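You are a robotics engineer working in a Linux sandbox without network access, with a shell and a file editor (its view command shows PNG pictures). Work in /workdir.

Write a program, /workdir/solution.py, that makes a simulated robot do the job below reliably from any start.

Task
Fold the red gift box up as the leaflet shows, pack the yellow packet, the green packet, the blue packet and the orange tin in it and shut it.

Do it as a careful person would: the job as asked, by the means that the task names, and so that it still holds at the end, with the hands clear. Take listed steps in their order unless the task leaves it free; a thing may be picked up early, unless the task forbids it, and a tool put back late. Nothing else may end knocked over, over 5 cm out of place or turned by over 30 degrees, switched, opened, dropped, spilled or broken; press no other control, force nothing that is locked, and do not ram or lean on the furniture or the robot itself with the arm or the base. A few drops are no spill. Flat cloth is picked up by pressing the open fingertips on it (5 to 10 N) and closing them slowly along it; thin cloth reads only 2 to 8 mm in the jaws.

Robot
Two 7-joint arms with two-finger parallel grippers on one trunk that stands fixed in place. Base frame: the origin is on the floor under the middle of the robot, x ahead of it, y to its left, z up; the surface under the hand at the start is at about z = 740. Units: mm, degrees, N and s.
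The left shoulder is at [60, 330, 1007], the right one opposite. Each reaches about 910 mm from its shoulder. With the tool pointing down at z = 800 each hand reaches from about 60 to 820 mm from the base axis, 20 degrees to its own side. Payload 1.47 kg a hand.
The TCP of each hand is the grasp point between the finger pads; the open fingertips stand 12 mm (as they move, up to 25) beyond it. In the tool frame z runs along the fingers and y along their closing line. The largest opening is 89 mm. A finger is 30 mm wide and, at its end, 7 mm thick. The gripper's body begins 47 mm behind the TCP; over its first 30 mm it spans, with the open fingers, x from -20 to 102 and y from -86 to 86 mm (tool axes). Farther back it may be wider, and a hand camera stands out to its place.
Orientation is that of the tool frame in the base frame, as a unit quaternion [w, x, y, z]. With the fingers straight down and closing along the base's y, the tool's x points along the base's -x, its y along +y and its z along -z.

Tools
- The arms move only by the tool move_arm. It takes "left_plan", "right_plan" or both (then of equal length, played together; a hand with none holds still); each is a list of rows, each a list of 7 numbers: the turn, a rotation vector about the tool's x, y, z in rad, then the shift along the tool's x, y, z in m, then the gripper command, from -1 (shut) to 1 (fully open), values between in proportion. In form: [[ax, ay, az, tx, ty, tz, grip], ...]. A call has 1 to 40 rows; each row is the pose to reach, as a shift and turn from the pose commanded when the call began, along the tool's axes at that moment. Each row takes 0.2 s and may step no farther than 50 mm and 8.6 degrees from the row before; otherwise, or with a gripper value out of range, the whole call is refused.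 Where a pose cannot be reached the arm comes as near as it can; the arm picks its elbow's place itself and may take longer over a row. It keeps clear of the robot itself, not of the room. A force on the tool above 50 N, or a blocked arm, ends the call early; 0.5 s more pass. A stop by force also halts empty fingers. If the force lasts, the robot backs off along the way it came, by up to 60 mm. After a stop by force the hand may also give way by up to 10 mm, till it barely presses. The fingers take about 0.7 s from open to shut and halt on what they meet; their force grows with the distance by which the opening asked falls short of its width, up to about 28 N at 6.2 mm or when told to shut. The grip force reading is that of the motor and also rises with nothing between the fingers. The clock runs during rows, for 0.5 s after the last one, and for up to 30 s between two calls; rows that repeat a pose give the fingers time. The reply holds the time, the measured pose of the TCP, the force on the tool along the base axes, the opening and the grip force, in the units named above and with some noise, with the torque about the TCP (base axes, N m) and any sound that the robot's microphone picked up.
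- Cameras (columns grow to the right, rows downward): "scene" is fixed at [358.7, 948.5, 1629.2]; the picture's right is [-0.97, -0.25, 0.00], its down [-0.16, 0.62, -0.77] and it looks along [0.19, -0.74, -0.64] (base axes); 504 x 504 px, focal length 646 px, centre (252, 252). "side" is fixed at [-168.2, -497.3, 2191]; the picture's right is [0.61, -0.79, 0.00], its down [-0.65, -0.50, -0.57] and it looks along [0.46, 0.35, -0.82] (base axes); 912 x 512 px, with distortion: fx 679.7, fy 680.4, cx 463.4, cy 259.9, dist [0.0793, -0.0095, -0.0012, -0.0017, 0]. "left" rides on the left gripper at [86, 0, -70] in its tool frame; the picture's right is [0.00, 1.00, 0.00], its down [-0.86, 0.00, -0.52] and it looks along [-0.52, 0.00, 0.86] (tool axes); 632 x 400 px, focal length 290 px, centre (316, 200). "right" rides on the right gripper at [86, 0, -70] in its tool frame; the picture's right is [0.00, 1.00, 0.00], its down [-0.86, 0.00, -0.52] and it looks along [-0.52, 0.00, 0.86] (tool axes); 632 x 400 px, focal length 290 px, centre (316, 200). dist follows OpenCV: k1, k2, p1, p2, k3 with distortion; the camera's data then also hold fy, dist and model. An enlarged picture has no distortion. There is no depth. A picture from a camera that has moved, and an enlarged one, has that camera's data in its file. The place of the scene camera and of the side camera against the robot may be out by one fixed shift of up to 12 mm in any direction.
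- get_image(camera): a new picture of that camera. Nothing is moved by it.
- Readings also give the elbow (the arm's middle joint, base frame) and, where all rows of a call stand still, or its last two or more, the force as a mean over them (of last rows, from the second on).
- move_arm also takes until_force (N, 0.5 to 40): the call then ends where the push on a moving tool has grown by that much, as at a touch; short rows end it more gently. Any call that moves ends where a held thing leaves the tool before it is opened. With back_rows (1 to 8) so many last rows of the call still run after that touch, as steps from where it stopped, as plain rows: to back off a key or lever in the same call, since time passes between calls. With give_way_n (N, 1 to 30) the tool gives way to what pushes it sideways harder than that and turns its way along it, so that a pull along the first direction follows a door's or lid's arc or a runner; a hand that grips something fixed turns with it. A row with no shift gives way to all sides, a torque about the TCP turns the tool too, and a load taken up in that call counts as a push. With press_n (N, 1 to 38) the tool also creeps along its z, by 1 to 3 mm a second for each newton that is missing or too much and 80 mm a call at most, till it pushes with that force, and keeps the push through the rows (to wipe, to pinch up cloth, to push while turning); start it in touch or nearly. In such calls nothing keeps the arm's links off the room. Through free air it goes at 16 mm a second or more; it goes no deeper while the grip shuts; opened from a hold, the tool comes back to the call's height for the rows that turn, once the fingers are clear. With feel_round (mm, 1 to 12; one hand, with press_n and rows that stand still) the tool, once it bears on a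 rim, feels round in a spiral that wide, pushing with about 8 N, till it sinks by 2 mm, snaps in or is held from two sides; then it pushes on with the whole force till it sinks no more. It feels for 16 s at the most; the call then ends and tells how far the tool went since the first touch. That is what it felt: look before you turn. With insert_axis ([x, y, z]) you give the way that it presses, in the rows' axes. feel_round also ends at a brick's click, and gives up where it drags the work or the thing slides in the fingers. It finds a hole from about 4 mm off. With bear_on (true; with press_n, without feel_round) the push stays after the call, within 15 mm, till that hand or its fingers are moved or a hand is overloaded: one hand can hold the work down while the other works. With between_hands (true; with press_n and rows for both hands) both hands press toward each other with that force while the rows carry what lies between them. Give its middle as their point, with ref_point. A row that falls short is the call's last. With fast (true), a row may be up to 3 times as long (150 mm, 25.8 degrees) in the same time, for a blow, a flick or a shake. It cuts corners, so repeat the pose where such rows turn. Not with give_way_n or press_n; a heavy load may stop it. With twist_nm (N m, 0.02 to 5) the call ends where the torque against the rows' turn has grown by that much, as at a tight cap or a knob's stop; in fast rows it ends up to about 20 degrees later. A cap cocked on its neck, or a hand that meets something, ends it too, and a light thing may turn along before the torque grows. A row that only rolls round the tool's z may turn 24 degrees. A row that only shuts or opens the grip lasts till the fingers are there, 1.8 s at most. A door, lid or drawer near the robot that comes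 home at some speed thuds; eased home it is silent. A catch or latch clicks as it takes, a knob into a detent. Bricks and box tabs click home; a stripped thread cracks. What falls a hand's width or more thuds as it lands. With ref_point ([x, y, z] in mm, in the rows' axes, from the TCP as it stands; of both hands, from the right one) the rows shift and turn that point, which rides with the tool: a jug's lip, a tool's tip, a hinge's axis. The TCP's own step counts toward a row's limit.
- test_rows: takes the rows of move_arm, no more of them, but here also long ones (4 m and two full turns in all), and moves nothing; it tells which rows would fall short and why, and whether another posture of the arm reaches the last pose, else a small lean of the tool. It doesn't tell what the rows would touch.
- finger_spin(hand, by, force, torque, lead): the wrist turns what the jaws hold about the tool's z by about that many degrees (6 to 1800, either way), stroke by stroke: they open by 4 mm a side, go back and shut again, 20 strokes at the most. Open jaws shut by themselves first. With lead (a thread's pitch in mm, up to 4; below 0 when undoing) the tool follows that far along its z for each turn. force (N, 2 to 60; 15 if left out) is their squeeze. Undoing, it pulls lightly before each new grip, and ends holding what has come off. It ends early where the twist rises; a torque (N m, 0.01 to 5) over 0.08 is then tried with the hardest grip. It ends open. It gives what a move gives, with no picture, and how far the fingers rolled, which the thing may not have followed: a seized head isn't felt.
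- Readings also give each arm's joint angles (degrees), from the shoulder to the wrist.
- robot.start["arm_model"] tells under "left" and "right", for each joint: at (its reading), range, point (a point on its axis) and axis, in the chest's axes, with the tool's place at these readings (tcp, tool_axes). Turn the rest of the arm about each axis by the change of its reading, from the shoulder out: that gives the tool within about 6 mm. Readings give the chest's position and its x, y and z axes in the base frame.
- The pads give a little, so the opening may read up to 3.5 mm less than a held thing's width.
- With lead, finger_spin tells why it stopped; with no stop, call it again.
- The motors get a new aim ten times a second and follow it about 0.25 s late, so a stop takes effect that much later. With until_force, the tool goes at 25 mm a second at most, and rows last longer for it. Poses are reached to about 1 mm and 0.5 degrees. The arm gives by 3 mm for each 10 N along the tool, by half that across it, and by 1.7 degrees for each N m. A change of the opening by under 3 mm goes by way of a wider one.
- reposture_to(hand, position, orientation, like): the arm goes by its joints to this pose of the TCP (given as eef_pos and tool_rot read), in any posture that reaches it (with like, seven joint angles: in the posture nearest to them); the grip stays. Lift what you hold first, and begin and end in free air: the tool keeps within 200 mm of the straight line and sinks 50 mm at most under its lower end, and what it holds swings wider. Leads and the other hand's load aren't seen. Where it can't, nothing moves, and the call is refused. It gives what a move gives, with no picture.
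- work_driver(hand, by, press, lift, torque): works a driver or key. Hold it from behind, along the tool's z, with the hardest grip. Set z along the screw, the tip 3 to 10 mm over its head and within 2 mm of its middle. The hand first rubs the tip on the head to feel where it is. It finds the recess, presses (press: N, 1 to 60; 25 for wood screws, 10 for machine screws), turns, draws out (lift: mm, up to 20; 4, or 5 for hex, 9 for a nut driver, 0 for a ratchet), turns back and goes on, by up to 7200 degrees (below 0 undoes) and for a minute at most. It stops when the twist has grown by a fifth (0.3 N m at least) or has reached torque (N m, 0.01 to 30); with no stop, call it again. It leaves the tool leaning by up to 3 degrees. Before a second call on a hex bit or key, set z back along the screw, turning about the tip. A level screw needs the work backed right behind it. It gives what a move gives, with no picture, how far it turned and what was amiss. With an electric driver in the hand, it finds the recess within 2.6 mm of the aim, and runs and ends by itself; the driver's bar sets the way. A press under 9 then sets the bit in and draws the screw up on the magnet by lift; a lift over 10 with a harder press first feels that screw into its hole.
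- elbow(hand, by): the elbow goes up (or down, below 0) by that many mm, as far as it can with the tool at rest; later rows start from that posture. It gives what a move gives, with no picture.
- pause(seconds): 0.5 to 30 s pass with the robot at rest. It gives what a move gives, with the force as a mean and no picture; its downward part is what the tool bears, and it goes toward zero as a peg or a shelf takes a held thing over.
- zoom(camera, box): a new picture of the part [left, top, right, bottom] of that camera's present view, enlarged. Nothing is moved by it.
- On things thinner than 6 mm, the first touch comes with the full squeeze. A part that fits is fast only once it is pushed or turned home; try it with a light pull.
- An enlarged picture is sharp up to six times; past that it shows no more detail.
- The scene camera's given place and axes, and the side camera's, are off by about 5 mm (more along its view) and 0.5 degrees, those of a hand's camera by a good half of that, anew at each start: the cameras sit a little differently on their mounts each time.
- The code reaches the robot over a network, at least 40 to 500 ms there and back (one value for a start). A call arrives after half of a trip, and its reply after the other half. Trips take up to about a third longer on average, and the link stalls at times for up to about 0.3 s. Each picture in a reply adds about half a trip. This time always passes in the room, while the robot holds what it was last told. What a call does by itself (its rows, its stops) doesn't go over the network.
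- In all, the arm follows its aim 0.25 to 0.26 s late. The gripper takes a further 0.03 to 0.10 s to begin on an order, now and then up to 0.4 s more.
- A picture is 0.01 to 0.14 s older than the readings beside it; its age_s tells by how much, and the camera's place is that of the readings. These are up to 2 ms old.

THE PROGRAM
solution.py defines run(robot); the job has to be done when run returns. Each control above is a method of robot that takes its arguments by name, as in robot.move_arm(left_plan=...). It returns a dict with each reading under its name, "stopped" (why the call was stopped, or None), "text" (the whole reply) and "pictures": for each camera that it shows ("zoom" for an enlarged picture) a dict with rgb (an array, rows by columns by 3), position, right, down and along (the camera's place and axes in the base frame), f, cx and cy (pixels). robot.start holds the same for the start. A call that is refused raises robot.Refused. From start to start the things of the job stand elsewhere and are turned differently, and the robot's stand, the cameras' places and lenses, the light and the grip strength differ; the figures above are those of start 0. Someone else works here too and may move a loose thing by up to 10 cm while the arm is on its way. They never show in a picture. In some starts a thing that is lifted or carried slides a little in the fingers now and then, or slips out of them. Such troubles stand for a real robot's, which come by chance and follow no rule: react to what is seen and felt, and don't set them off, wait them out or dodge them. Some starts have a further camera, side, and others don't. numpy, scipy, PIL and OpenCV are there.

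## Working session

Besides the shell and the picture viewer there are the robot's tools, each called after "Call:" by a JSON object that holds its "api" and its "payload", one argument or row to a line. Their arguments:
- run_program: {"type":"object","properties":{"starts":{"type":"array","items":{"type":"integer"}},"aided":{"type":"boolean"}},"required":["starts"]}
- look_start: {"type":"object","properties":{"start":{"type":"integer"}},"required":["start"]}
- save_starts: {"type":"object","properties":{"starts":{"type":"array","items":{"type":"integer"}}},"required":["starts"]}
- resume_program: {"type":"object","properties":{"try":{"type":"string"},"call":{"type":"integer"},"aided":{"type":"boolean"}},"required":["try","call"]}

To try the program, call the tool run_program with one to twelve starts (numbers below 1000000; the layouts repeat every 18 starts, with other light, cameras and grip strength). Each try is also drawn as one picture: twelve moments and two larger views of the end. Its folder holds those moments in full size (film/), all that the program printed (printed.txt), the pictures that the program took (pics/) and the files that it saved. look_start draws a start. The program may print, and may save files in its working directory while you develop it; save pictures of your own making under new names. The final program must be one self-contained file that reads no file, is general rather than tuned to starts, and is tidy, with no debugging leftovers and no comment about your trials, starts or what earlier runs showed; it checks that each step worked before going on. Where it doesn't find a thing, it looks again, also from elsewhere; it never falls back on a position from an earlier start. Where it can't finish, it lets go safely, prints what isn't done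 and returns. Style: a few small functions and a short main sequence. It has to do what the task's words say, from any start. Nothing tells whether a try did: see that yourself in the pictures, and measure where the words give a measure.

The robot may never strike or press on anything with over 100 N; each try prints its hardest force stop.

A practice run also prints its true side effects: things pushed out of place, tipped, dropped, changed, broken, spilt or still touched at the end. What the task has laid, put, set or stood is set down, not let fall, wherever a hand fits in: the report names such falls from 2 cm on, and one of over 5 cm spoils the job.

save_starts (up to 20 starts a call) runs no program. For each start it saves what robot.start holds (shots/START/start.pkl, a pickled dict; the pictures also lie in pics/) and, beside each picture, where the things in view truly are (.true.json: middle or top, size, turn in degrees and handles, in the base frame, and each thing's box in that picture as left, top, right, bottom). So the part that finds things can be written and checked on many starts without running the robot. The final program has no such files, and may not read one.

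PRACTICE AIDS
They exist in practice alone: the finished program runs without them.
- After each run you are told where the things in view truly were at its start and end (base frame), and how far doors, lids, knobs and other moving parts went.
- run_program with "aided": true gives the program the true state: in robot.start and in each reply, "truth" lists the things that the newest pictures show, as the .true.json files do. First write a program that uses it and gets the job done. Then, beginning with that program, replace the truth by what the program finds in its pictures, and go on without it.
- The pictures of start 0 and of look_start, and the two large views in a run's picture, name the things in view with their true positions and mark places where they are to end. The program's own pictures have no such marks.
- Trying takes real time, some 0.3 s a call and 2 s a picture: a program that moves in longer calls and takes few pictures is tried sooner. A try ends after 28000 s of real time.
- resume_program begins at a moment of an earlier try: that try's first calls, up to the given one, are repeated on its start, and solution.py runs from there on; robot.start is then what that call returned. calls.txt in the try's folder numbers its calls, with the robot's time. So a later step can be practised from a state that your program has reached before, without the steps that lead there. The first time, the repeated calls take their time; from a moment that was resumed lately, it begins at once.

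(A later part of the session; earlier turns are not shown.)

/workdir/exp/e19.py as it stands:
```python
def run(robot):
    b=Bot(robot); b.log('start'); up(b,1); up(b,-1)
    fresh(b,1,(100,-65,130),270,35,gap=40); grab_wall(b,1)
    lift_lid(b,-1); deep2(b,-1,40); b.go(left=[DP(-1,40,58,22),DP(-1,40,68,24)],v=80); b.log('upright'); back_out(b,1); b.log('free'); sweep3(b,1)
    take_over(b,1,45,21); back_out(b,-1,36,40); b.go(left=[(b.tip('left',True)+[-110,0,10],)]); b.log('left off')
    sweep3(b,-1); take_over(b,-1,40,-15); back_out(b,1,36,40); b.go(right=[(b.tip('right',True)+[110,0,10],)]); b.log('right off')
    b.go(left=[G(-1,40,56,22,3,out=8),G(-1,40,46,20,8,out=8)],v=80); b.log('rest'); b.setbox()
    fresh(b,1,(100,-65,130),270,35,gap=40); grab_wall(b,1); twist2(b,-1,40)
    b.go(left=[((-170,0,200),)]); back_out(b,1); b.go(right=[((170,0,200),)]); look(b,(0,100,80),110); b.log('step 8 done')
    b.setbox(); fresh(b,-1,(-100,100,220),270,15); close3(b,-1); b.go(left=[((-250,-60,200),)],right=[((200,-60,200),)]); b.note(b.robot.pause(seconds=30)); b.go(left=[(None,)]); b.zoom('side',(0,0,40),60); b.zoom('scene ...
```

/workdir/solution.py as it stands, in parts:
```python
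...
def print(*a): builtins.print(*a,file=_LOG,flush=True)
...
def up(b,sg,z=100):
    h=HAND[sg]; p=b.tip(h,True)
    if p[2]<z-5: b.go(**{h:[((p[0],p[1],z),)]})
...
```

View /workdir/pics/m.png

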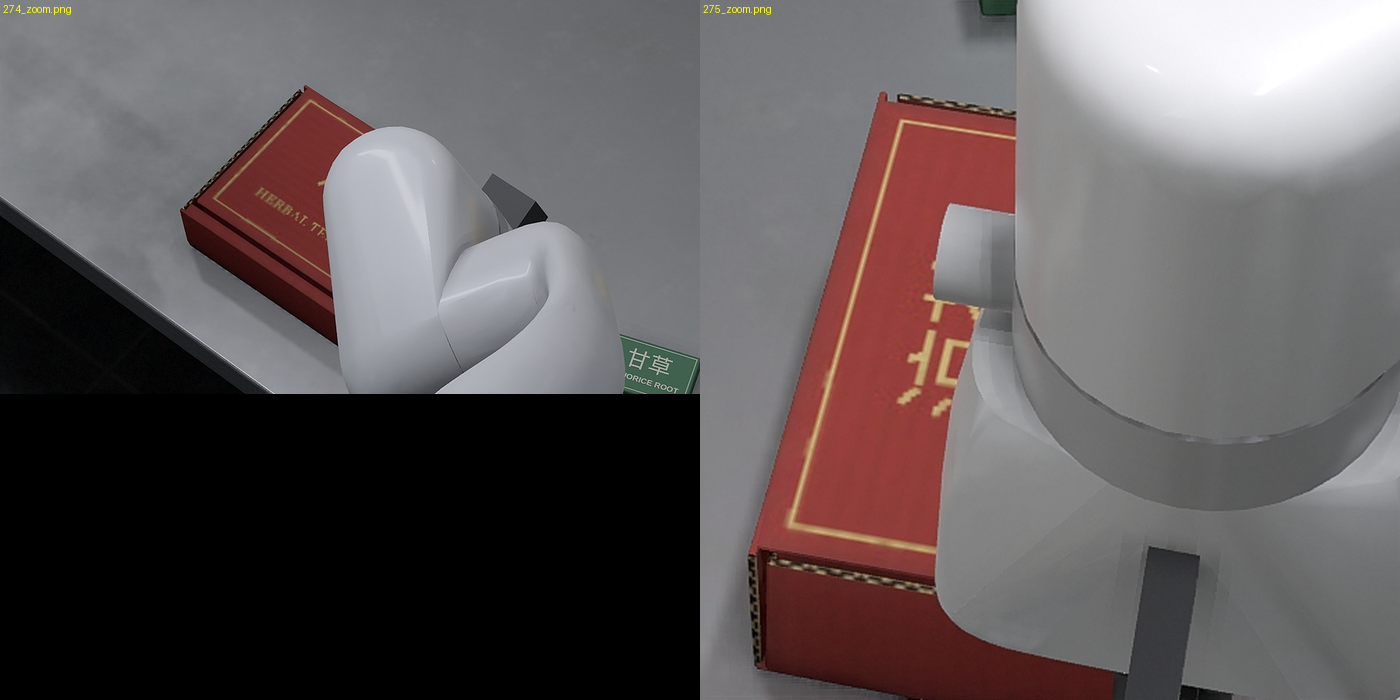

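```bash
cd /workdir
mkdir -p src dev; cat > src/a_arms.py <<'E'
"""Folds the red gift box, packs the three packets and the tin in it, and shuts it.

Places are given in the box's frame: origin on the table under the middle of its floor,
X to its right, Y toward its lid, Z up. Lengths are in mm, angles in degrees.
A hand is named by its side, LEFT = -1 or RIGHT = +1, so that steps can be mirrored.
"""
from collections import namedtuple

import cv2
import numpy as np
from scipy.optimize import least_squares
from scipy.spatial.transform import Rotation

TABLE = 740.0
LEFT, RIGHT = -1, 1
HAND = {LEFT: "left", RIGHT: "right"}
EX, EY, EZ = np.eye(3)
GIVE = 0.68  # mm by which the arm yields to each newton


class Failed(Exception):
    """A step did not work."""


# ---------------------------------------------------------------- geometry

def cs(angle):
    return np.cos(np.radians(angle)), np.sin(np.radians(angle))


def spin(axis, angle):
    return Rotation.from_rotvec(np.radians(angle) * np.asarray(axis, float))


def wrap(angle, low=-180):
    return (angle - low) % 360 + low


def to_base(pose, points):
    """Points of a thing that lies on the table at pose (x, y, turn), in the base frame."""
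    return spin(EZ, pose[2]).apply(points) + [pose[0], pose[1], TABLE]


def from_base(pose, points):
    return spin(EZ, -pose[2]).apply(np.asarray(points) - [pose[0], pose[1], TABLE])


def tool(side, yaw, out=0, back=0):
    """Fingers down. Yaw 0, 90, 180, 270: the camera is in front, inside, behind, outside.
    The wrist leans to its own side by out and toward the lid by back."""
    down = Rotation.from_matrix([[0, -1, 0], [-1, 0, 0], [0, 0, -1]])
    return spin([-back, side * out, 0], 1) * spin(EZ, -side * yaw) * down


def jaw_axis(rot, toward):
    axis = rot.apply(EY)
    return axis * np.sign(axis @ toward)


def tip_length(gap):
    """How far the fingertips stand beyond the TCP at this opening."""
    return np.sqrt(55 ** 2 - (gap / 2 - 9) ** 2) - 29.9


# ---------------------------------------------------------------- arms

Way = namedtuple("Way", "tip rot gap", defaults=(None, None, None))
STAY = Way()


class Rig:
    """Both arms, driven by the point between the fingertips in the box's frame."""

    def __init__(self, robot):
        self.robot = robot
        self.reading = dict(robot.start)
        self.box = np.array([0.0, 0.0, -90.0])
        self.folds = {}
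        self.mount = {side: np.zeros(6) for side in HAND}
        self.aim = {side: self.measured(side) for side in HAND}
        self.opening = {side: min(self.gap(side), 89) for side in HAND}
        self.clicks = 0

    def call(self, name, **args):
        reply = getattr(self.robot, name)(**args)
        self.reading.update(reply)
        self.clicks += reply["text"].count("click")
        return reply

    def pause(self, seconds):
        self.call("pause", seconds=seconds)

    def frame(self):
        return spin(EZ, self.box[2])

    def measured(self, side):
        w, x, y, z = self.reading[HAND[side] + "_tool_rot"]
        return np.array(self.reading[HAND[side] + "_eef_pos"]), Rotation.from_quat([x, y, z, w])

    def gap(self, side):
        return self.reading[HAND[side] + "_finger_gap"]

    def force(self, side):
        return self.frame().inv().apply(self.reading[HAND[side] + "_force"])

    def _way(self, position, rot, gap):
        tip = from_base(self.box, position + rot.apply(EZ) * tip_length(gap))
        return Way(tip, self.frame().inv() * rot, gap)

    def _tcp(self, way):
        rot = self.frame() * way.rot
        return to_base(self.box, way.tip) - rot.apply(EZ) * tip_length(way.gap), rot

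    def at(self, side):
        """Where the fingertips are."""
        return self._way(*self.measured(side), self.gap(side))

    def told(self, side):
        """Where the fingertips were last sent."""
        return self._way(*self.aim[side], self.opening[side])

    def _fill(self, way, before):
        tip, rot, gap = (old if new is None else new for new, old in zip(Way(*way), before))
        return Way(np.asarray(tip, float), rot, gap)

    def _steps(self, paths, speed, turn):
        """Cuts the paths into rows of 0.2 s; each row holds a waypoint for every moving hand."""
        here, rows = {side: self.told(side) for side in paths}, []
        for i in range(max(map(len, paths.values()))):
            there = {s: self._fill(path[min(i, len(path) - 1)], here[s]) for s, path in paths.items()}
            turns = {s: (here[s].rot.inv() * there[s].rot).as_rotvec() for s in paths}
            count = int(np.ceil(max(max(np.linalg.norm(there[s].tip - here[s].tip) / speed * 5,
                                        np.degrees(np.linalg.norm(turns[s])) / turn * 5,
                                        abs(there[s].gap - here[s].gap) / 22, 1) for s in paths) - 1e-6))
            for t in np.arange(1, count + 1) / count:
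                rows.append({s: Way(a.tip + t * (there[s].tip - a.tip), a.rot * Rotation.from_rotvec(t * turns[s]),
                                    a.gap + t * (there[s].gap - a.gap)) for s, a in here.items()})
            here = there
        return rows

    def _row(self, side, way):
        (start, start_rot), (position, rot) = self.aim[side], self._tcp(way)
        back = start_rot.inv()
        return [*(back * rot).as_rotvec(), *back.apply(position - start) / 1000, float(np.clip(way.gap / 44.5 - 1, -1, 1))]

    def _settle(self, side, way, reply):
        """Keeps track of the pose that the arm is commanded to."""
        position, rot = self.measured(side)
        load = np.array(self.reading[HAND[side] + "_force"])
        self.aim[side], self.opening[side] = self._tcp(way), way.gap
        astray = np.linalg.norm(position - self.aim[side][0]) > 4.5 and np.linalg.norm(load) < 1.8
        if "now the measured" in (reply["stopped"] or ""):
            self.aim[side] = position, rot
        elif reply["stopped"] or astray or "out of reach" in reply["text"]:
            self.aim[side] = position - 0.6 * load, rot

    def move(self, paths, speed=150, turn=40, **options):
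        """Plays {side: waypoints} together and returns why the move stopped, if it did."""
        rows = self._steps(paths, speed, turn)
        while rows:
            part = rows[:40]
            plans = {HAND[s] + "_plan": [self._row(s, row[s]) for row in part] for s in paths}
            reply = self.call("move_arm", **plans, **options)
            for side in paths:
                self._settle(side, part[-1][side], reply)
            if reply["stopped"]:
                return reply["stopped"]
            rows = rows[40:]
        return None

    def go(self, side, *ways, **options):
        return self.move({side: ways}, **options)

    def travel(self, side, way):
        """Goes through free air to a waypoint and arrives with the elbow up."""
        way = self._fill(way, self.told(side))
        if abs(way.gap - self.opening[side]) > 1:
            self.go(side, Way(gap=way.gap))
        position, rot = self._tcp(way)
        wrist, camera = position - 200 * rot.apply(EZ), rot.apply(EX)
        swing = np.degrees(np.arctan2(330 + side * wrist[1], wrist[0] - 60))
        yaw = wrap(np.degrees(np.arctan2(side * camera[1], -camera[0])), -30)
        x, y, z, w = rot.as_quat()
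        self.call("reposture_to", hand=HAND[side], position=position.tolist(), orientation=[w, x, y, z],
                  like=[swing, 5, 0, 110, 0, 75, swing + yaw - 180])
        self.aim[side] = position, rot

    def picture(self, side):
        return self.call("get_image", camera=HAND[side])["pictures"][HAND[side]]
E
cat > tools/build.sh <<'E'
#!/bin/sh
cd /workdir; cat src/*.py "$@" > solution.py; python -c "import ast;ast.parse(open('solution.py').read())"
E
chmod +x tools/build.sh
cat > dev/survey.py <<'E'

def run(robot):
    import pickle
    rig=Rig(robot); out=[]
    P=lambda x,y,z:(-y,x,z)
    for yaw,x,z,back in ((0,400,310,10),(180,570,250,-8),(270,520,300,0)):
        for s in HAND:
            rig.travel(s,Way(P(x,80-s*185,z),tool(s,yaw,0,back),89))
        for s in HAND: out.append((s,rig.picture(s)))
        print(yaw,rig.reading['time'],[rig.reading[h+'_joint angles'] for h in HAND.values()])
    r=rig.call('move_arm',left_plan=[[0]*6+[1]]); print(list(r['pictures']),r['text'])
    pickle.dump(out,open('views.pkl','wb'))
E
tools/build.sh dev/survey.py; python - <<'E'
import pickle,numpy as np
for i in range(18):
    s=pickle.load(open(f'/workdir/shots/{i}/start.pkl','rb'))
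    print(i,s['left_eef_pos'],s['left_tool_rot'],s['right_eef_pos'],s['right_tool_rot'],[round(s['pictures'][c]['f']) for c in ('left','right')],s['pictures']['left']['rgb'].shape)
print(s['arm_model']['left']); print(s['pictures']['left'].keys())
E
```

```text
0 [440.0, 232.3, 1080.2] [0.0, 0.0, 1.0, 0.0] [440.0, -142.8, 1016.4] [0.0, 0.0, 1.0, 0.0] [290, 290] (400, 632, 3)
1 [362.5, 287.3, 1081.6] [0.0, -0.001, 1.0, 0.0] [376.7, -107.2, 1073.3] [0.0, 0.0, 1.0, 0.0] [290, 290] (400, 632, 3)
2 [455.0, 84.3, 994.3] [0.0, 0.0, 1.0, 0.0] [584.8, -313.1, 975.7] [0.001, 0.0, 1.0, 0.0] [290, 290] (400, 632, 3)
3 [441.9, 137.7, 1056.8] [0.0, 0.0, 1.0, 0.0] [508.5, -269.2, 975.1] [0.0, 0.0, 1.0, 0.0] [290, 290] (400, 632, 3)
4 [422.5, 254.8, 1005.4] [0.0, 0.0, 1.0, 0.0] [386.1, -65.1, 1065.6] [0.0, 0.0, 1.0, 0.0] [290, 290] (400, 632, 3)
5 [441.9, 137.8, 1060.2] [0.0, 0.0, 1.0, 0.0] [407.8, -219.1, 1054.4] [0.0, 0.0, 1.0, 0.0] [290, 290] (400, 632, 3)
6 [414.8, 304.1, 1027.4] [0.0, -0.001, 1.0, 0.0] [386.0, -66.6, 1067.9] [0.0, 0.0, 1.0, 0.0] [290, 290] (400, 632, 3)
7 [581.0, 284.9, 1000.3] [0.001, -0.001, 1.0, 0.0] [441.7, -137.8, 1033.5] [0.0, 0.0, 1.0, 0.0] [290, 290] (400, 632, 3)
8 [432.9, 163.7, 1015.8] [0.0, 0.0, 1.0, 0.0] [416.9, -201.6, 1039.3] [0.001, 0.0, 1.0, 0.0] [290, 290] (400, 632, 3)
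9 [435.0, 157.7, 1024.3] [0.0, 0.0, 1.0, 0.0] [413.1, -208.7, 1079.1] [0.0, 0.0, 1.0, 0.0] [290, 290] (400, 632, 3)
10 [440.8, 140.9, 1009.2] [0.0, 0.0, 1.0, 0.0] [403.5, -227.1, 1032.3] [0.0, 0.0, 1.0, 0.0] [290, 290] (400, 632, 3)
11 [420.3, 193.7, 1015.1] [0.0, 0.0, 1.0, 0.0] [533.8, -181.6, 974.2] [0.0, -0.001, 1.0, 0.0] [290, 290] (400, 632, 3)
12 [389.7, 249.4, 1062.3] [0.0, 0.0, 1.0, 0.0] [458.5, -61.9, 987.2] [0.0, 0.0, 1.0, 0.0] [290, 290] (400, 632, 3)
13 [457.2, 72.5, 1030.0] [0.0, 0.0, 1.0, 0.0] [381.9, -334.0, 1081.6] [0.0, 0.0, 1.0, 0.0] [290, 290] (400, 632, 3)
14 [437.2, 152.1, 1043.9] [0.0, 0.0, 1.0, 0.0] [402.3, -229.4, 1082.8] [0.002, 0.0, 1.0, 0.0] [290, 290] (400, 632, 3)
15 [432.5, 164.4, 995.6] [0.0, 0.0, 1.0, 0.0] [436.7, -153.6, 1059.3] [0.001, 0.0, 1.0, 0.0] [290, 290] (400, 632, 3)
16 [470.2, 253.9, 983.8] [0.001, -0.001, 1.0, 0.0] [425.8, -181.3, 1024.1] [0.0, 0.0, 1.0, 0.0] [290, 290] (400, 632, 3)
17 [407.9, 218.9, 1046.8] [0.0, -0.001, 1.0, 0.0] [434.4, -159.4, 1007.3] [0.0, 0.0, 1.0, 0.0] [290, 290] (400, 632, 3)
{'at': [37.3, -23.22, -16.15, 125.53, -6.46, 76.94, -156.1], 'range': [[-175.0, 175.0], [-116.0, 118.0], [-175.0, 175.0], [-3.0, 181.0], [-175.0, 175.0], [-95.0, 178.0], [-175.0, 175.0]], 'point': [[60.0, 330.0, 0.0], [60.0, 330.0, 0.0], [-31.9, 400.0, 269.3], [13.8, 383.5, 289.2], [338.4, 249.4, 286.8], [338.4, 249.4, 286.8], [407.9, 218.7, 189.8]], 'axis': [[0.0, 0.0, -1.0], [0.606, 0.7954, 0.0], [0.3136, -0.2389, -0.919], [0.3788, 0.919, -0.1096], [-0.8908, 0.3942, 0.226], [0.4047, 0.9145, 0.0], [0.0, -0.0001, 1.0]], 'slides': [False, False, False, False, False, False, False], 'tcp': [407.9, 218.7, 40.0], 'tool_axes': [[-1.0, -0.0005, 0.0], [-0.0005, 1.0, 0.0], [0.0, 0.0001, -1.0]]}
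dict_keys(['position', 'right', 'down', 'along', 'f', 'cx', 'cy', 'age_s', 'rgb'])
```

Call:
{"api": "run_program", "payload": {
  "starts": [0,1,2,3,4,5,6,7,8],
  "aided": true
}}

```text
start 0: the program ran to its end; ended at 19 s after 13 calls; force stops 0; side effects: none; picture: runs/055_start0/film.png
truly, at the start (base frame, mm): red gift box middle [554.0, 146.0, 741.0], turned -91.0 degrees; yellow packet middle [700.0, -90.0, 749.0], turned -161.0 degrees; red gift box inside top [556.0, 146.0, 743.0], turned -91.0 degrees; green packet middle [490.0, -92.0, 749.0], turned -72.0 degrees; blue packet middle [393.0, -120.0, 749.0], turned 62.0 degrees; orange tin middle [686.0, -182.0, 749.0], turned 95.0 degrees; herb basket middle [519.0, -275.0, 767.0], turned 90.0 degrees; spreader disc middle [414.0, -280.0, 748.0], turned 90.0 degrees; red gift box right front ear middle [457.0, 21.0, 741.0], turned to -0.0 degrees (shut 90.0, open 0.0); riser stem middle [634.0, -285.0, 822.0], turned 90.0 degrees; red gift box right side middle [552.0, 20.0, 741.0], turned to 0.0 degrees (shut 90.0, open 0.0); red gift box left front ear middle [461.0, 273.0, 741.0], turned to -0.0 degrees (shut 90.0, open 0.0); red gift box wall top middle [433.0, 148.0, 741.0], turned to -0.0 degrees (shut 90.0, open 0.0); red gift box front wall middle [460.0, 147.0, 741.0], turned to -0.0 degrees (shut 90.0, open 0.0); red gift box inner wall middle [405.0, 148.0, 741.0], turned to -0.0 degrees (shut 90.0, open 0.0); red tea plaque middle [384.0, -390.0, 766.0], turned -90.0 degrees
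truly, at the end (base frame, mm): red gift box middle [554.0, 146.0, 741.0], turned -91.0 degrees; yellow packet middle [700.0, -90.0, 749.0], turned -161.0 degrees; red gift box inside top [556.0, 146.0, 743.0], turned -91.0 degrees; green packet middle [490.0, -92.0, 749.0], turned -72.0 degrees; blue packet middle [393.0, -120.0, 749.0], turned 62.0 degrees; orange tin middle [686.0, -182.0, 749.0], turned 95.0 degrees; red gift box left side middle [556.0, 272.0, 741.0], turned to 0.0 degrees (shut 90.0, open 0.0); red gift box left front ear middle [461.0, 273.0, 741.0], turned to -0.0 degrees (shut 90.0, open 0.0); red gift box left back ear middle [649.0, 270.0, 741.0], turned to 0.0 degrees (shut 90.0, open 0.0); red gift box right side middle [552.0, 20.0, 741.0], turned to 0.0 degrees (shut 90.0, open 0.0); red gift box front wall middle [460.0, 147.0, 741.0], turned to -0.0 degrees (shut 90.0, open 0.0); herb basket middle [519.0, -275.0, 767.0], turned 90.0 degrees; red gift box right front ear middle [457.0, 21.0, 741.0], turned to -0.0 degrees (shut 90.0, open 0.0); red gift box wall top middle [433.0, 148.0, 741.0], turned to -0.0 degrees (shut 90.0, open 0.0); riser stem middle [634.0, -285.0, 822.0], turned 90.0 degrees; red gift box inner wall middle [405.0, 148.0, 741.0], turned to -0.0 degrees (shut 90.0, open 0.0)
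truly, parts that move: red gift box right front ear turns from 90 (shut) to 0 (open) degrees: -0 at the start, -0 to -0 on the way, -0 at the end; red gift box right side turns from 90 (shut) to 0 (open) degrees: 0 at the start, 0 to 0 on the way, 0 at the end; red gift box left front ear turns from 90 (shut) to 0 (open) degrees: -0 at the start, -0 to -0 on the way, -0 at the end; red gift box wall top turns from 90 (shut) to 0 (open) degrees: -0 at the start, -0 to -0 on the way, -0 at the end; red gift box front wall turns from 90 (shut) to 0 (open) degrees: -0 at the start, -0 to -0 on the way, -0 at the end; red gift box inner wall turns from 90 (shut) to 0 (open) degrees: -0 at the start, -0 to -0 on the way, -0 at the end; red gift box left side turns from 90 (shut) to 0 (open) degrees: 0 at the start, 0 to 0 on the way, 0 at the end; red gift box left back ear turns from 90 (shut) to 0 (open) degrees: 0 at the start, 0 to 0 on the way, 0 at the end
0 3.7 [[15.7, -17.4, -5.2, 117.5, 0.4, 89.3, -169.3], [29.9, -6.1, 0.5, 106.9, 5.1, 88.0, -150.3]]
180 12.5 [[4.1, 1.1, 3.7, 111.9, -1.5, 59.1, 8.3], [18.1, 9.7, 7.5, 101.3, -5.1, 61.7, 27.6]]
270 18.0 [[3.5, -2.8, 4.3, 106.0, 0.4, 76.9, 97.6], [23.1, 6.3, 3.3, 95.3, -0.5, 78.2, 116.3]]
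[] time: 19.1
left_eef_pos: [520.3, 265.1, 1052.0]
left_tool_rot: [0.0, 0.708, 0.706, -0.002]
left_force: [-0.6, -0.3, 0.3]
left_mean force: [0.06, -0.11, 0.36]
left_torque: [0.02, 0.0, -0.02]
left_finger_gap: 88.9
left_gripper_force: 0.0
left_joint angles: [3.5, -2.8, 4.3, 106.0, 0.4, 76.9, 97.6]
left_elbow: [97.6, 326.8, 1299.9]
right_eef_pos: [519.5, -105.2, 1052.4]
right_tool_rot: [-0.001, 0.708, -0.706, 0.0]
right_force: [0.5, 0.8, 0.9]
right_mean force: [-0.19, 0.04, -0.06]
right_torque: [0.02, -0.02, -0.03]
right_finger_gap: 88.6
right_gripper_force: 0.1
right_joint angles: [23.1, 6.3, 3.3, 95.4, -0.4, 78.2, 116.3]
right_elbow: [135.4, -295.0, 1294.0]
left joints allow a turn about the tool's z of: [270.0, -70.0]
chest position: [-0.0, 0.1, 1006.7]
chest axes: [[1.0, 0.0, 0.0], [0.0, 1.0, 0.0], [0.0, 0.0, 1.0]]

start 1: the program ran to its end; ended at 22 s after 13 calls; force stops 0; side effects: none; picture: runs/055_start1/film.png
truly, at the start (base frame, mm): red gift box middle [545.0, 239.0, 741.0], turned -79.0 degrees; yellow packet middle [440.0, 5.0, 749.0], turned -23.0 degrees; red gift box inside top [547.0, 239.0, 743.0], turned -79.0 degrees; green packet middle [526.0, 14.0, 749.0], turned -80.0 degrees; blue packet middle [667.0, -24.0, 749.0], turned -27.0 degrees; orange tin middle [799.0, 19.0, 749.0], turned -82.0 degrees; red tea plaque middle [434.0, -240.0, 766.0], turned -90.0 degrees; spreader disc middle [464.0, -130.0, 748.0], turned 90.0 degrees; red gift box left front ear middle [428.0, 343.0, 741.0], turned to -0.0 degrees (shut 90.0, open 0.0); red gift box inner wall middle [399.0, 209.0, 741.0], turned to -0.0 degrees (shut 90.0, open 0.0); red gift box wall top middle [426.0, 215.0, 741.0], turned to -0.0 degrees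 (shut 90.0, open 0.0); red gift box front wall middle [453.0, 220.0, 741.0], turned to -0.0 degrees (shut 90.0, open 0.0); herb basket middle [569.0, -125.0, 767.0], turned 90.0 degrees; red gift box left side middle [521.0, 362.0, 741.0], turned to 0.0 degrees (shut 90.0, open 0.0); red gift box right front ear middle [477.0, 96.0, 741.0], turned to -0.0 degrees (shut 90.0, open 0.0); riser stem middle [684.0, -135.0, 822.0], turned 90.0 degrees
truly, at the end (base frame, mm): red gift box middle [545.0, 239.0, 741.0], turned -79.0 degrees; yellow packet middle [440.0, 5.0, 749.0], turned -23.0 degrees; red gift box inside top [547.0, 239.0, 743.0], turned -79.0 degrees; green packet middle [526.0, 14.0, 749.0], turned -80.0 degrees; blue packet middle [667.0, -24.0, 749.0], turned -27.0 degrees; orange tin middle [799.0, 19.0, 749.0], turned -82.0 degrees; herb basket middle [569.0, -125.0, 767.0], turned 90.0 degrees; spreader disc middle [464.0, -130.0, 748.0], turned 90.0 degrees; riser stem middle [684.0, -135.0, 822.0], turned 90.0 degrees; red gift box front wall middle [453.0, 220.0, 741.0], turned to -0.0 degrees (shut 90.0, open 0.0); red gift box left side middle [521.0, 362.0, 741.0], turned to 0.0 degrees (shut 90.0, open 0.0); red tea plaque middle [434.0, -240.0, 766.0], turned -90.0 degrees; red gift box wall top middle [426.0, 215.0, 741.0], turned to -0.0 degrees (shut 90.0, open 0.0); red gift box back wall middle [637.0, 257.0, 741.0], turned to -0.0 degrees (shut 90.0, open 0.0); red gift box left front ear middle [428.0, 343.0, 741.0], turned to -0.0 degrees (shut 90.0, open 0.0); red gift box inner wall middle [399.0, 209.0, 741.0], turned to -0.0 degrees (shut 90.0, open 0.0)
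truly, parts that move: red gift box left front ear turns from 90 (shut) to 0 (open) degrees: -0 at the start, -0 to -0 on the way, -0 at the end; red gift box inner wall turns from 90 (shut) to 0 (open) degrees: -0 at the start, -0 to -0 on the way, -0 at the end; red gift box wall top turns from 90 (shut) to 0 (open) degrees: -0 at the start, -0 to -0 on the way, -0 at the end; red gift box front wall turns from 90 (shut) to 0 (open) degrees: -0 at the start, -0 to -0 on the way, -0 at the end; red gift box left side turns from 90 (shut) to 0 (open) degrees: 0 at the start, 0 to 0 on the way, 0 at the end; red gift box right front ear turns from 90 (shut) to 0 (open) degrees: -0 at the start, -0 to -0 on the way, -0 at the end; red gift box right side turns from 90 (shut) to 0 (open) degrees: 0 at the start, 0 to 0 on the way, 0 at the end; red gift box back wall turns from 90 (shut) to 0 (open) degrees: -0 at the start, -0 to -0 on the way, -0 at the end
0 3.3 [[15.8, -17.0, -5.2, 117.2, 0.2, 89.6, -169.0], [30.0, -6.4, 0.3, 107.2, 5.1, 87.7, -150.2]]
180 13.2 [[4.2, 0.9, 3.6, 112.2, -1.5, 58.8, 8.7], [14.0, 10.0, 12.2, 101.3, -6.7, 61.8, 28.8]]
270 19.7 [[3.7, -2.9, 4.2, 106.1, 0.3, 76.8, 97.8], [19.0, 6.4, 7.5, 95.3, -0.7, 78.3, 116.6]]
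[] time: 21.6
left_eef_pos: [520.3, 265.3, 1052.2]
left_tool_rot: [0.0, 0.707, 0.707, -0.001]
left_force: [-1.0, 0.6, 0.7]
left_mean force: [-0.28, -0.24, 0.16]
left_torque: [-0.03, 0.0, 0.04]
left_finger_gap: 88.9
left_gripper_force: 0.0
left_joint angles: [3.7, -2.9, 4.2, 106.1, 0.3, 76.8, 97.8]
left_elbow: [96.4, 324.6, 1303.2]
right_eef_pos: [519.7, -104.9, 1052.5]
right_tool_rot: [-0.001, 0.708, -0.706, 0.0]
right_force: [0.0, 0.2, 0.5]
right_mean force: [0.03, 0.13, 0.03]
right_torque: [0.02, -0.01, 0.0]
right_finger_gap: 88.9
right_gripper_force: 0.1
right_joint angles: [19.0, 6.4, 7.5, 95.3, -0.8, 78.3, 116.5]
right_elbow: [137.4, -296.5, 1294.3]
left joints allow a turn about the tool's z of: [270.0, -70.0]
chest position: [-0.0, -0.1, 1007.0]
chest axes: [[1.0, 0.0, 0.0], [0.0, 1.0, 0.0], [0.0, 0.0, 1.0]]

start 2: the program ran to its end; ended at 22 s after 13 calls; force stops 0; side effects: none; picture: runs/055_start2/film.png
truly, at the start (base frame, mm): red gift box middle [432.0, 28.0, 741.0], turned -12.0 degrees; yellow packet middle [390.0, -224.0, 749.0], turned -88.0 degrees; red gift box inside top [432.0, 30.0, 743.0], turned -12.0 degrees; green packet middle [532.0, -227.0, 749.0], turned -60.0 degrees; blue packet middle [652.0, -226.0, 749.0], turned -25.0 degrees; orange tin middle [664.0, -83.0, 749.0], turned 107.0 degrees; riser stem middle [584.0, -335.0, 822.0], turned 90.0 degrees; herb basket middle [469.0, -325.0, 767.0], turned 90.0 degrees; red gift box back wall middle [450.0, 120.0, 741.0], turned to -0.0 degrees (shut 90.0, open 0.0); red gift box right back ear middle [574.0, 94.0, 741.0], turned to 0.0 degrees (shut 90.0, open 0.0); red gift box lid middle [468.0, 207.0, 741.0], turned to -0.0 degrees (shut 90.0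, open 0.0); red gift box right side middle [555.0, 3.0, 741.0], turned to 0.0 degrees (shut 90.0, open 0.0); red gift box left back ear middle [327.0, 145.0, 741.0], turned to 0.0 degrees (shut 90.0, open 0.0); red gift box left side middle [308.0, 53.0, 741.0], turned to 0.0 degrees (shut 90.0, open 0.0); red gift box front wall middle [413.0, -64.0, 741.0], turned to -0.0 degrees (shut 90.0, open 0.0); red gift box right lid wing middle [582.0, 186.0, 741.0], turned to 0.0 degrees (shut 90.0, open 0.0)
truly, at the end (base frame, mm): red gift box middle [432.0, 28.0, 741.0], turned -12.0 degrees; yellow packet middle [390.0, -224.0, 749.0], turned -88.0 degrees; red gift box inside top [432.0, 30.0, 743.0], turned -12.0 degrees; green packet middle [532.0, -227.0, 749.0], turned -60.0 degrees; blue packet middle [652.0, -226.0, 749.0], turned -25.0 degrees; orange tin middle [664.0, -83.0, 749.0], turned 107.0 degrees; red gift box right front ear middle [536.0, -90.0, 741.0], turned to -0.0 degrees (shut 90.0, open 0.0); red gift box lid flap middle [485.0, 289.0, 741.0], turned to 0.0 degrees (shut 90.0, open 0.0); red gift box lid middle [468.0, 207.0, 741.0], turned to -0.0 degrees (shut 90.0, open 0.0); red gift box right lid wing middle [582.0, 186.0, 741.0], turned to 0.0 degrees (shut 90.0, open 0.0); red gift box wall top middle [407.0, -91.0, 741.0], turned to -0.0 degrees (shut 90.0, open 0.0); red gift box right side middle [555.0, 3.0, 741.0], turned to 0.0 degrees (shut 90.0, open 0.0); red gift box front wall middle [413.0, -64.0, 741.0], turned to -0.0 degrees (shut 90.0, open 0.0); red gift box inner wall middle [402.0, -118.0, 741.0], turned to -0.0 degrees (shut 90.0, open 0.0); brown dosing spoon middle [684.0, 283.0, 774.0], turned 0.0 degrees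; red dosing spoon middle [684.0, 338.0, 774.0], turned 0.0 degrees
truly, parts that move: red gift box back wall turns from 90 (shut) to 0 (open) degrees: -0 at the start, -0 to -0 on the way, -0 at the end; red gift box right back ear turns from 90 (shut) to 0 (open) degrees: 0 at the start, 0 to 0 on the way, 0 at the end; red gift box lid turns from 90 (shut) to 0 (open) degrees: -0 at the start, -0 to -0 on the way, -0 at the end; red gift box right side turns from 90 (shut) to 0 (open) degrees: 0 at the start, 0 to 0 on the way, 0 at the end; red gift box left back ear turns from 90 (shut) to 0 (open) degrees: 0 at the start, 0 to 0 on the way, 0 at the end; red gift box left side turns from 90 (shut) to 0 (open) degrees: 0 at the start, 0 to 0 on the way, 0 at the end; red gift box front wall turns from 90 (shut) to 0 (open) degrees: -0 at the start, -0 to -0 on the way, -0 at the end; red gift box right lid wing turns from 90 (shut) to 0 (open) degrees: 0 at the start, 0 to 0 on the way, 0 at the end
0 4.3 [[19.1, -17.2, -8.0, 117.3, -0.6, 89.5, -168.0], [29.8, -6.3, 0.6, 107.1, 4.8, 87.9, -150.1]]
180 14.1 [[6.9, 1.0, 0.8, 112.2, -1.0, 58.9, 8.1], [18.9, 9.8, 6.9, 101.1, -5.5, 62.0, 28.0]]
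270 20.4 [[6.3, -3.1, 1.8, 106.5, -0.1, 76.5, 97.9], [23.6, 6.4, 2.7, 95.3, -0.3, 78.4, 116.4]]
[] time: 22.4
left_eef_pos: [519.9, 265.2, 1051.8]
left_tool_rot: [-0.001, 0.708, 0.706, 0.002]
left_force: [-0.2, 0.6, -0.1]
left_mean force: [-0.19, -0.14, -0.15]
left_torque: [0.02, 0.02, -0.01]
left_finger_gap: 88.7
left_gripper_force: 0.0
left_joint angles: [6.3, -3.1, 1.8, 106.5, -0.1, 76.5, 97.9]
left_elbow: [95.7, 324.0, 1299.0]
right_eef_pos: [519.7, -105.4, 1052.3]
right_tool_rot: [0.0, 0.707, -0.707, 0.0]
right_force: [-0.3, 0.1, -0.9]
right_mean force: [0.08, 0.37, 0.14]
right_torque: [0.03, -0.03, 0.04]
right_finger_gap: 88.7
right_gripper_force: 0.1
right_joint angles: [23.5, 6.3, 2.7, 95.3, -0.3, 78.3, 116.3]
right_elbow: [134.5, -292.3, 1290.4]
left joints allow a turn about the tool's z of: [270.0, -70.0]
chest position: [0.1, -0.1, 1006.8]
chest axes: [[1.0, 0.0, 0.0], [0.0, 1.0, 0.0], [0.0, 0.0, 1.0]]

start 3: the program ran to its end; ended at 19 s after 13 calls; force stops 0; side effects: none; picture: runs/055_start3/film.png
truly, at the start (base frame, mm): red gift box middle [555.0, 78.0, 741.0], turned -87.0 degrees; yellow packet middle [477.0, -179.0, 749.0], turned 141.0 degrees; red gift box inside top [556.0, 79.0, 743.0], turned -87.0 degrees; green packet middle [658.0, -131.0, 749.0], turned -136.0 degrees; blue packet middle [372.0, -101.0, 749.0], turned -69.0 degrees; orange tin middle [794.0, -156.0, 749.0], turned 172.0 degrees; herb basket middle [519.0, -275.0, 767.0], turned 90.0 degrees; riser stem middle [634.0, -285.0, 822.0], turned 90.0 degrees; spreader disc middle [414.0, -280.0, 748.0], turned 90.0 degrees; red tea plaque middle [384.0, -390.0, 766.0], turned -90.0 degrees; brass gourd urn middle [536.0, -481.0, 814.0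], turned -90.0 degrees; red gift box left front ear middle [453.0, 199.0, 741.0], turned to -0.0 degrees (shut 90.0, open 0.0); red gift box right front ear middle [466.0, -52.0, 741.0], turned to -0.0 degrees (shut 90.0, open 0.0); red gift box wall top middle [433.0, 72.0, 741.0], turned to -0.0 degrees (shut 90.0, open 0.0); red gift box front wall middle [461.0, 73.0, 741.0], turned to -0.0 degrees (shut 90.0, open 0.0); red gift box inner wall middle [406.0, 71.0, 741.0], turned to -0.0 degrees (shut 90.0, open 0.0)
truly, at the end (base frame, mm): red gift box middle [555.0, 78.0, 741.0], turned -87.0 degrees; yellow packet middle [477.0, -179.0, 749.0], turned 141.0 degrees; red gift box inside top [556.0, 79.0, 743.0], turned -87.0 degrees; green packet middle [658.0, -131.0, 749.0], turned -136.0 degrees; blue packet middle [372.0, -101.0, 749.0], turned -69.0 degrees; orange tin middle [794.0, -156.0, 749.0], turned 172.0 degrees; red gift box left side middle [548.0, 204.0, 741.0], turned to 0.0 degrees (shut 90.0, open 0.0); red gift box right side middle [561.0, -48.0, 741.0], turned to 0.0 degrees (shut 90.0, open 0.0); red gift box right front ear middle [466.0, -52.0, 741.0], turned to -0.0 degrees (shut 90.0, open 0.0); red gift box left front ear middle [453.0, 199.0, 741.0], turned to -0.0 degrees (shut 90.0, open 0.0); red gift box left back ear middle [641.0, 209.0, 741.0], turned to 0.0 degrees (shut 90.0, open 0.0); herb basket middle [519.0, -275.0, 767.0], turned 90.0 degrees; red gift box right back ear middle [654.0, -42.0, 741.0], turned to 0.0 degrees (shut 90.0, open 0.0); riser stem middle [634.0, -285.0, 822.0], turned 90.0 degrees; red gift box front wall middle [461.0, 73.0, 741.0], turned to -0.0 degrees (shut 90.0, open 0.0); red gift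 box wall top middle [433.0, 72.0, 741.0], turned to -0.0 degrees (shut 90.0, open 0.0)
truly, parts that move: red gift box left front ear turns from 90 (shut) to 0 (open) degrees: -0 at the start, -0 to -0 on the way, -0 at the end; red gift box right front ear turns from 90 (shut) to 0 (open) degrees: -0 at the start, -0 to -0 on the way, -0 at the end; red gift box wall top turns from 90 (shut) to 0 (open) degrees: -0 at the start, -0 to -0 on the way, -0 at the end; red gift box front wall turns from 90 (shut) to 0 (open) degrees: -0 at the start, -0 to -0 on the way, -0 at the end; red gift box inner wall turns from 90 (shut) to 0 (open) degrees: -0 at the start, -0 to -0 on the way, -0 at the end; red gift box right side turns from 90 (shut) to 0 (open) degrees: 0 at the start, 0 to 0 on the way, 0 at the end; red gift box right back ear turns from 90 (shut) to 0 (open) degrees: 0 at the start, 0 to 0 on the way, 0 at the end; red gift box left side turns from 90 (shut) to 0 (open) degrees: 0 at the start, 0 to 0 on the way, 0 at the end
0 3.8 [[15.7, -17.1, -5.1, 117.2, 0.3, 89.6, -169.1], [30.9, -6.4, -0.4, 107.2, 5.0, 87.8, -150.3]]
180 12.5 [[3.9, 1.1, 3.7, 112.0, -1.0, 59.1, 7.9], [15.1, 10.1, 10.9, 101.0, -6.1, 62.1, 28.0]]
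270 17.7 [[3.4, -2.9, 4.4, 106.2, 0.4, 76.7, 97.7], [20.3, 6.5, 6.3, 95.2, -0.9, 78.4, 116.7]]
[] time: 18.8
left_eef_pos: [520.1, 264.5, 1051.8]
left_tool_rot: [0.001, 0.708, 0.707, -0.001]
left_force: [-0.3, -0.1, -0.4]
left_mean force: [0.18, -0.21, 0.21]
left_torque: [0.03, 0.01, 0.03]
left_finger_gap: 88.9
left_gripper_force: 0.1
left_joint angles: [3.4, -2.9, 4.4, 106.2, 0.4, 76.7, 97.7]
left_elbow: [98.4, 321.7, 1303.2]
right_eef_pos: [520.0, -104.5, 1052.3]
right_tool_rot: [0.001, 0.708, -0.706, 0.001]
right_force: [0.2, 0.3, -0.1]
right_mean force: [0.27, 0.17, -0.28]
right_torque: [0.0, -0.01, 0.0]
right_finger_gap: 88.9
right_gripper_force: 0.0
right_joint angles: [20.3, 6.5, 6.3, 95.2, -0.9, 78.4, 116.6]
right_elbow: [138.4, -295.0, 1293.1]
left joints allow a turn about the tool's z of: [270.0, -70.0]
chest position: [0.0, 0.1, 1007.0]
chest axes: [[1.0, 0.0, 0.0], [0.0, 1.0, 0.0], [0.0, 0.0, 1.0]]

start 4: the program ran to its end; ended at 19 s after 13 calls; force stops 0; side effects: none; picture: runs/055_start4/film.png
truly, at the start (base frame, mm): red gift box middle [481.0, 223.0, 741.0], turned -85.0 degrees; yellow packet middle [459.0, -12.0, 749.0], turned 104.0 degrees; red gift box inside top [483.0, 223.0, 743.0], turned -85.0 degrees; green packet middle [567.0, -30.0, 749.0], turned -92.0 degrees; blue packet middle [657.0, -52.0, 749.0], turned -76.0 degrees; orange tin middle [755.0, 28.0, 749.0], turned -158.0 degrees; red gift box front wall middle [388.0, 215.0, 741.0], turned to -0.0 degrees (shut 90.0, open 0.0); red gift box wall top middle [360.0, 213.0, 741.0], turned to -0.0 degrees (shut 90.0, open 0.0); red gift box left front ear middle [377.0, 341.0, 741.0], turned to -0.0 degrees (shut 90.0, open 0.0); red gift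 box inner wall middle [333.0, 211.0, 741.0], turned to -0.0 degrees (shut 90.0, open 0.0); red gift box left side middle [471.0, 349.0, 741.0], turned to 0.0 degrees (shut 90.0, open 0.0); red gift box back wall middle [575.0, 230.0, 741.0], turned to -0.0 degrees (shut 90.0, open 0.0); red gift box right front ear middle [397.0, 90.0, 741.0], turned to -0.0 degrees (shut 90.0, open 0.0); red gift box right side middle [492.0, 97.0, 741.0], turned to 0.0 degrees (shut 90.0, open 0.0); red gift box left back ear middle [564.0, 356.0, 741.0], turned to 0.0 degrees (shut 90.0, open 0.0); spreader disc middle [464.0, -130.0, 748.0], turned 90.0 degrees
truly, at the end (base frame, mm): red gift box middle [481.0, 223.0, 741.0], turned -85.0 degrees; yellow packet middle [459.0, -12.0, 749.0], turned 104.0 degrees; red gift box inside top [483.0, 223.0, 743.0], turned -85.0 degrees; green packet middle [567.0, -30.0, 749.0], turned -92.0 degrees; blue packet middle [657.0, -52.0, 749.0], turned -76.0 degrees; orange tin middle [755.0, 28.0, 749.0], turned -158.0 degrees; herb basket middle [569.0, -125.0, 767.0], turned 90.0 degrees; spreader disc middle [464.0, -130.0, 748.0], turned 90.0 degrees; red gift box back wall middle [575.0, 230.0, 741.0], turned to -0.0 degrees (shut 90.0, open 0.0); riser stem middle [684.0, -135.0, 822.0], turned 90.0 degrees; red gift box left side middle [471.0, 349.0, 741.0], turned to 0.0 degrees (shut 90.0, open 0.0); red gift box left back ear middle [564.0, 356.0, 741.0], turned to 0.0 degrees (shut 90.0, open 0.0); red tea plaque middle [434.0, -240.0, 766.0], turned -90.0 degrees; red gift box front wall middle [388.0, 215.0, 741.0], turned to -0.0 degrees (shut 90.0, open 0.0); red gift box lid middle [663.0, 237.0, 741.0], turned to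 -0.0 degrees (shut 90.0, open 0.0); red gift box left front ear middle [377.0, 341.0, 741.0], turned to -0.0 degrees (shut 90.0, open 0.0)
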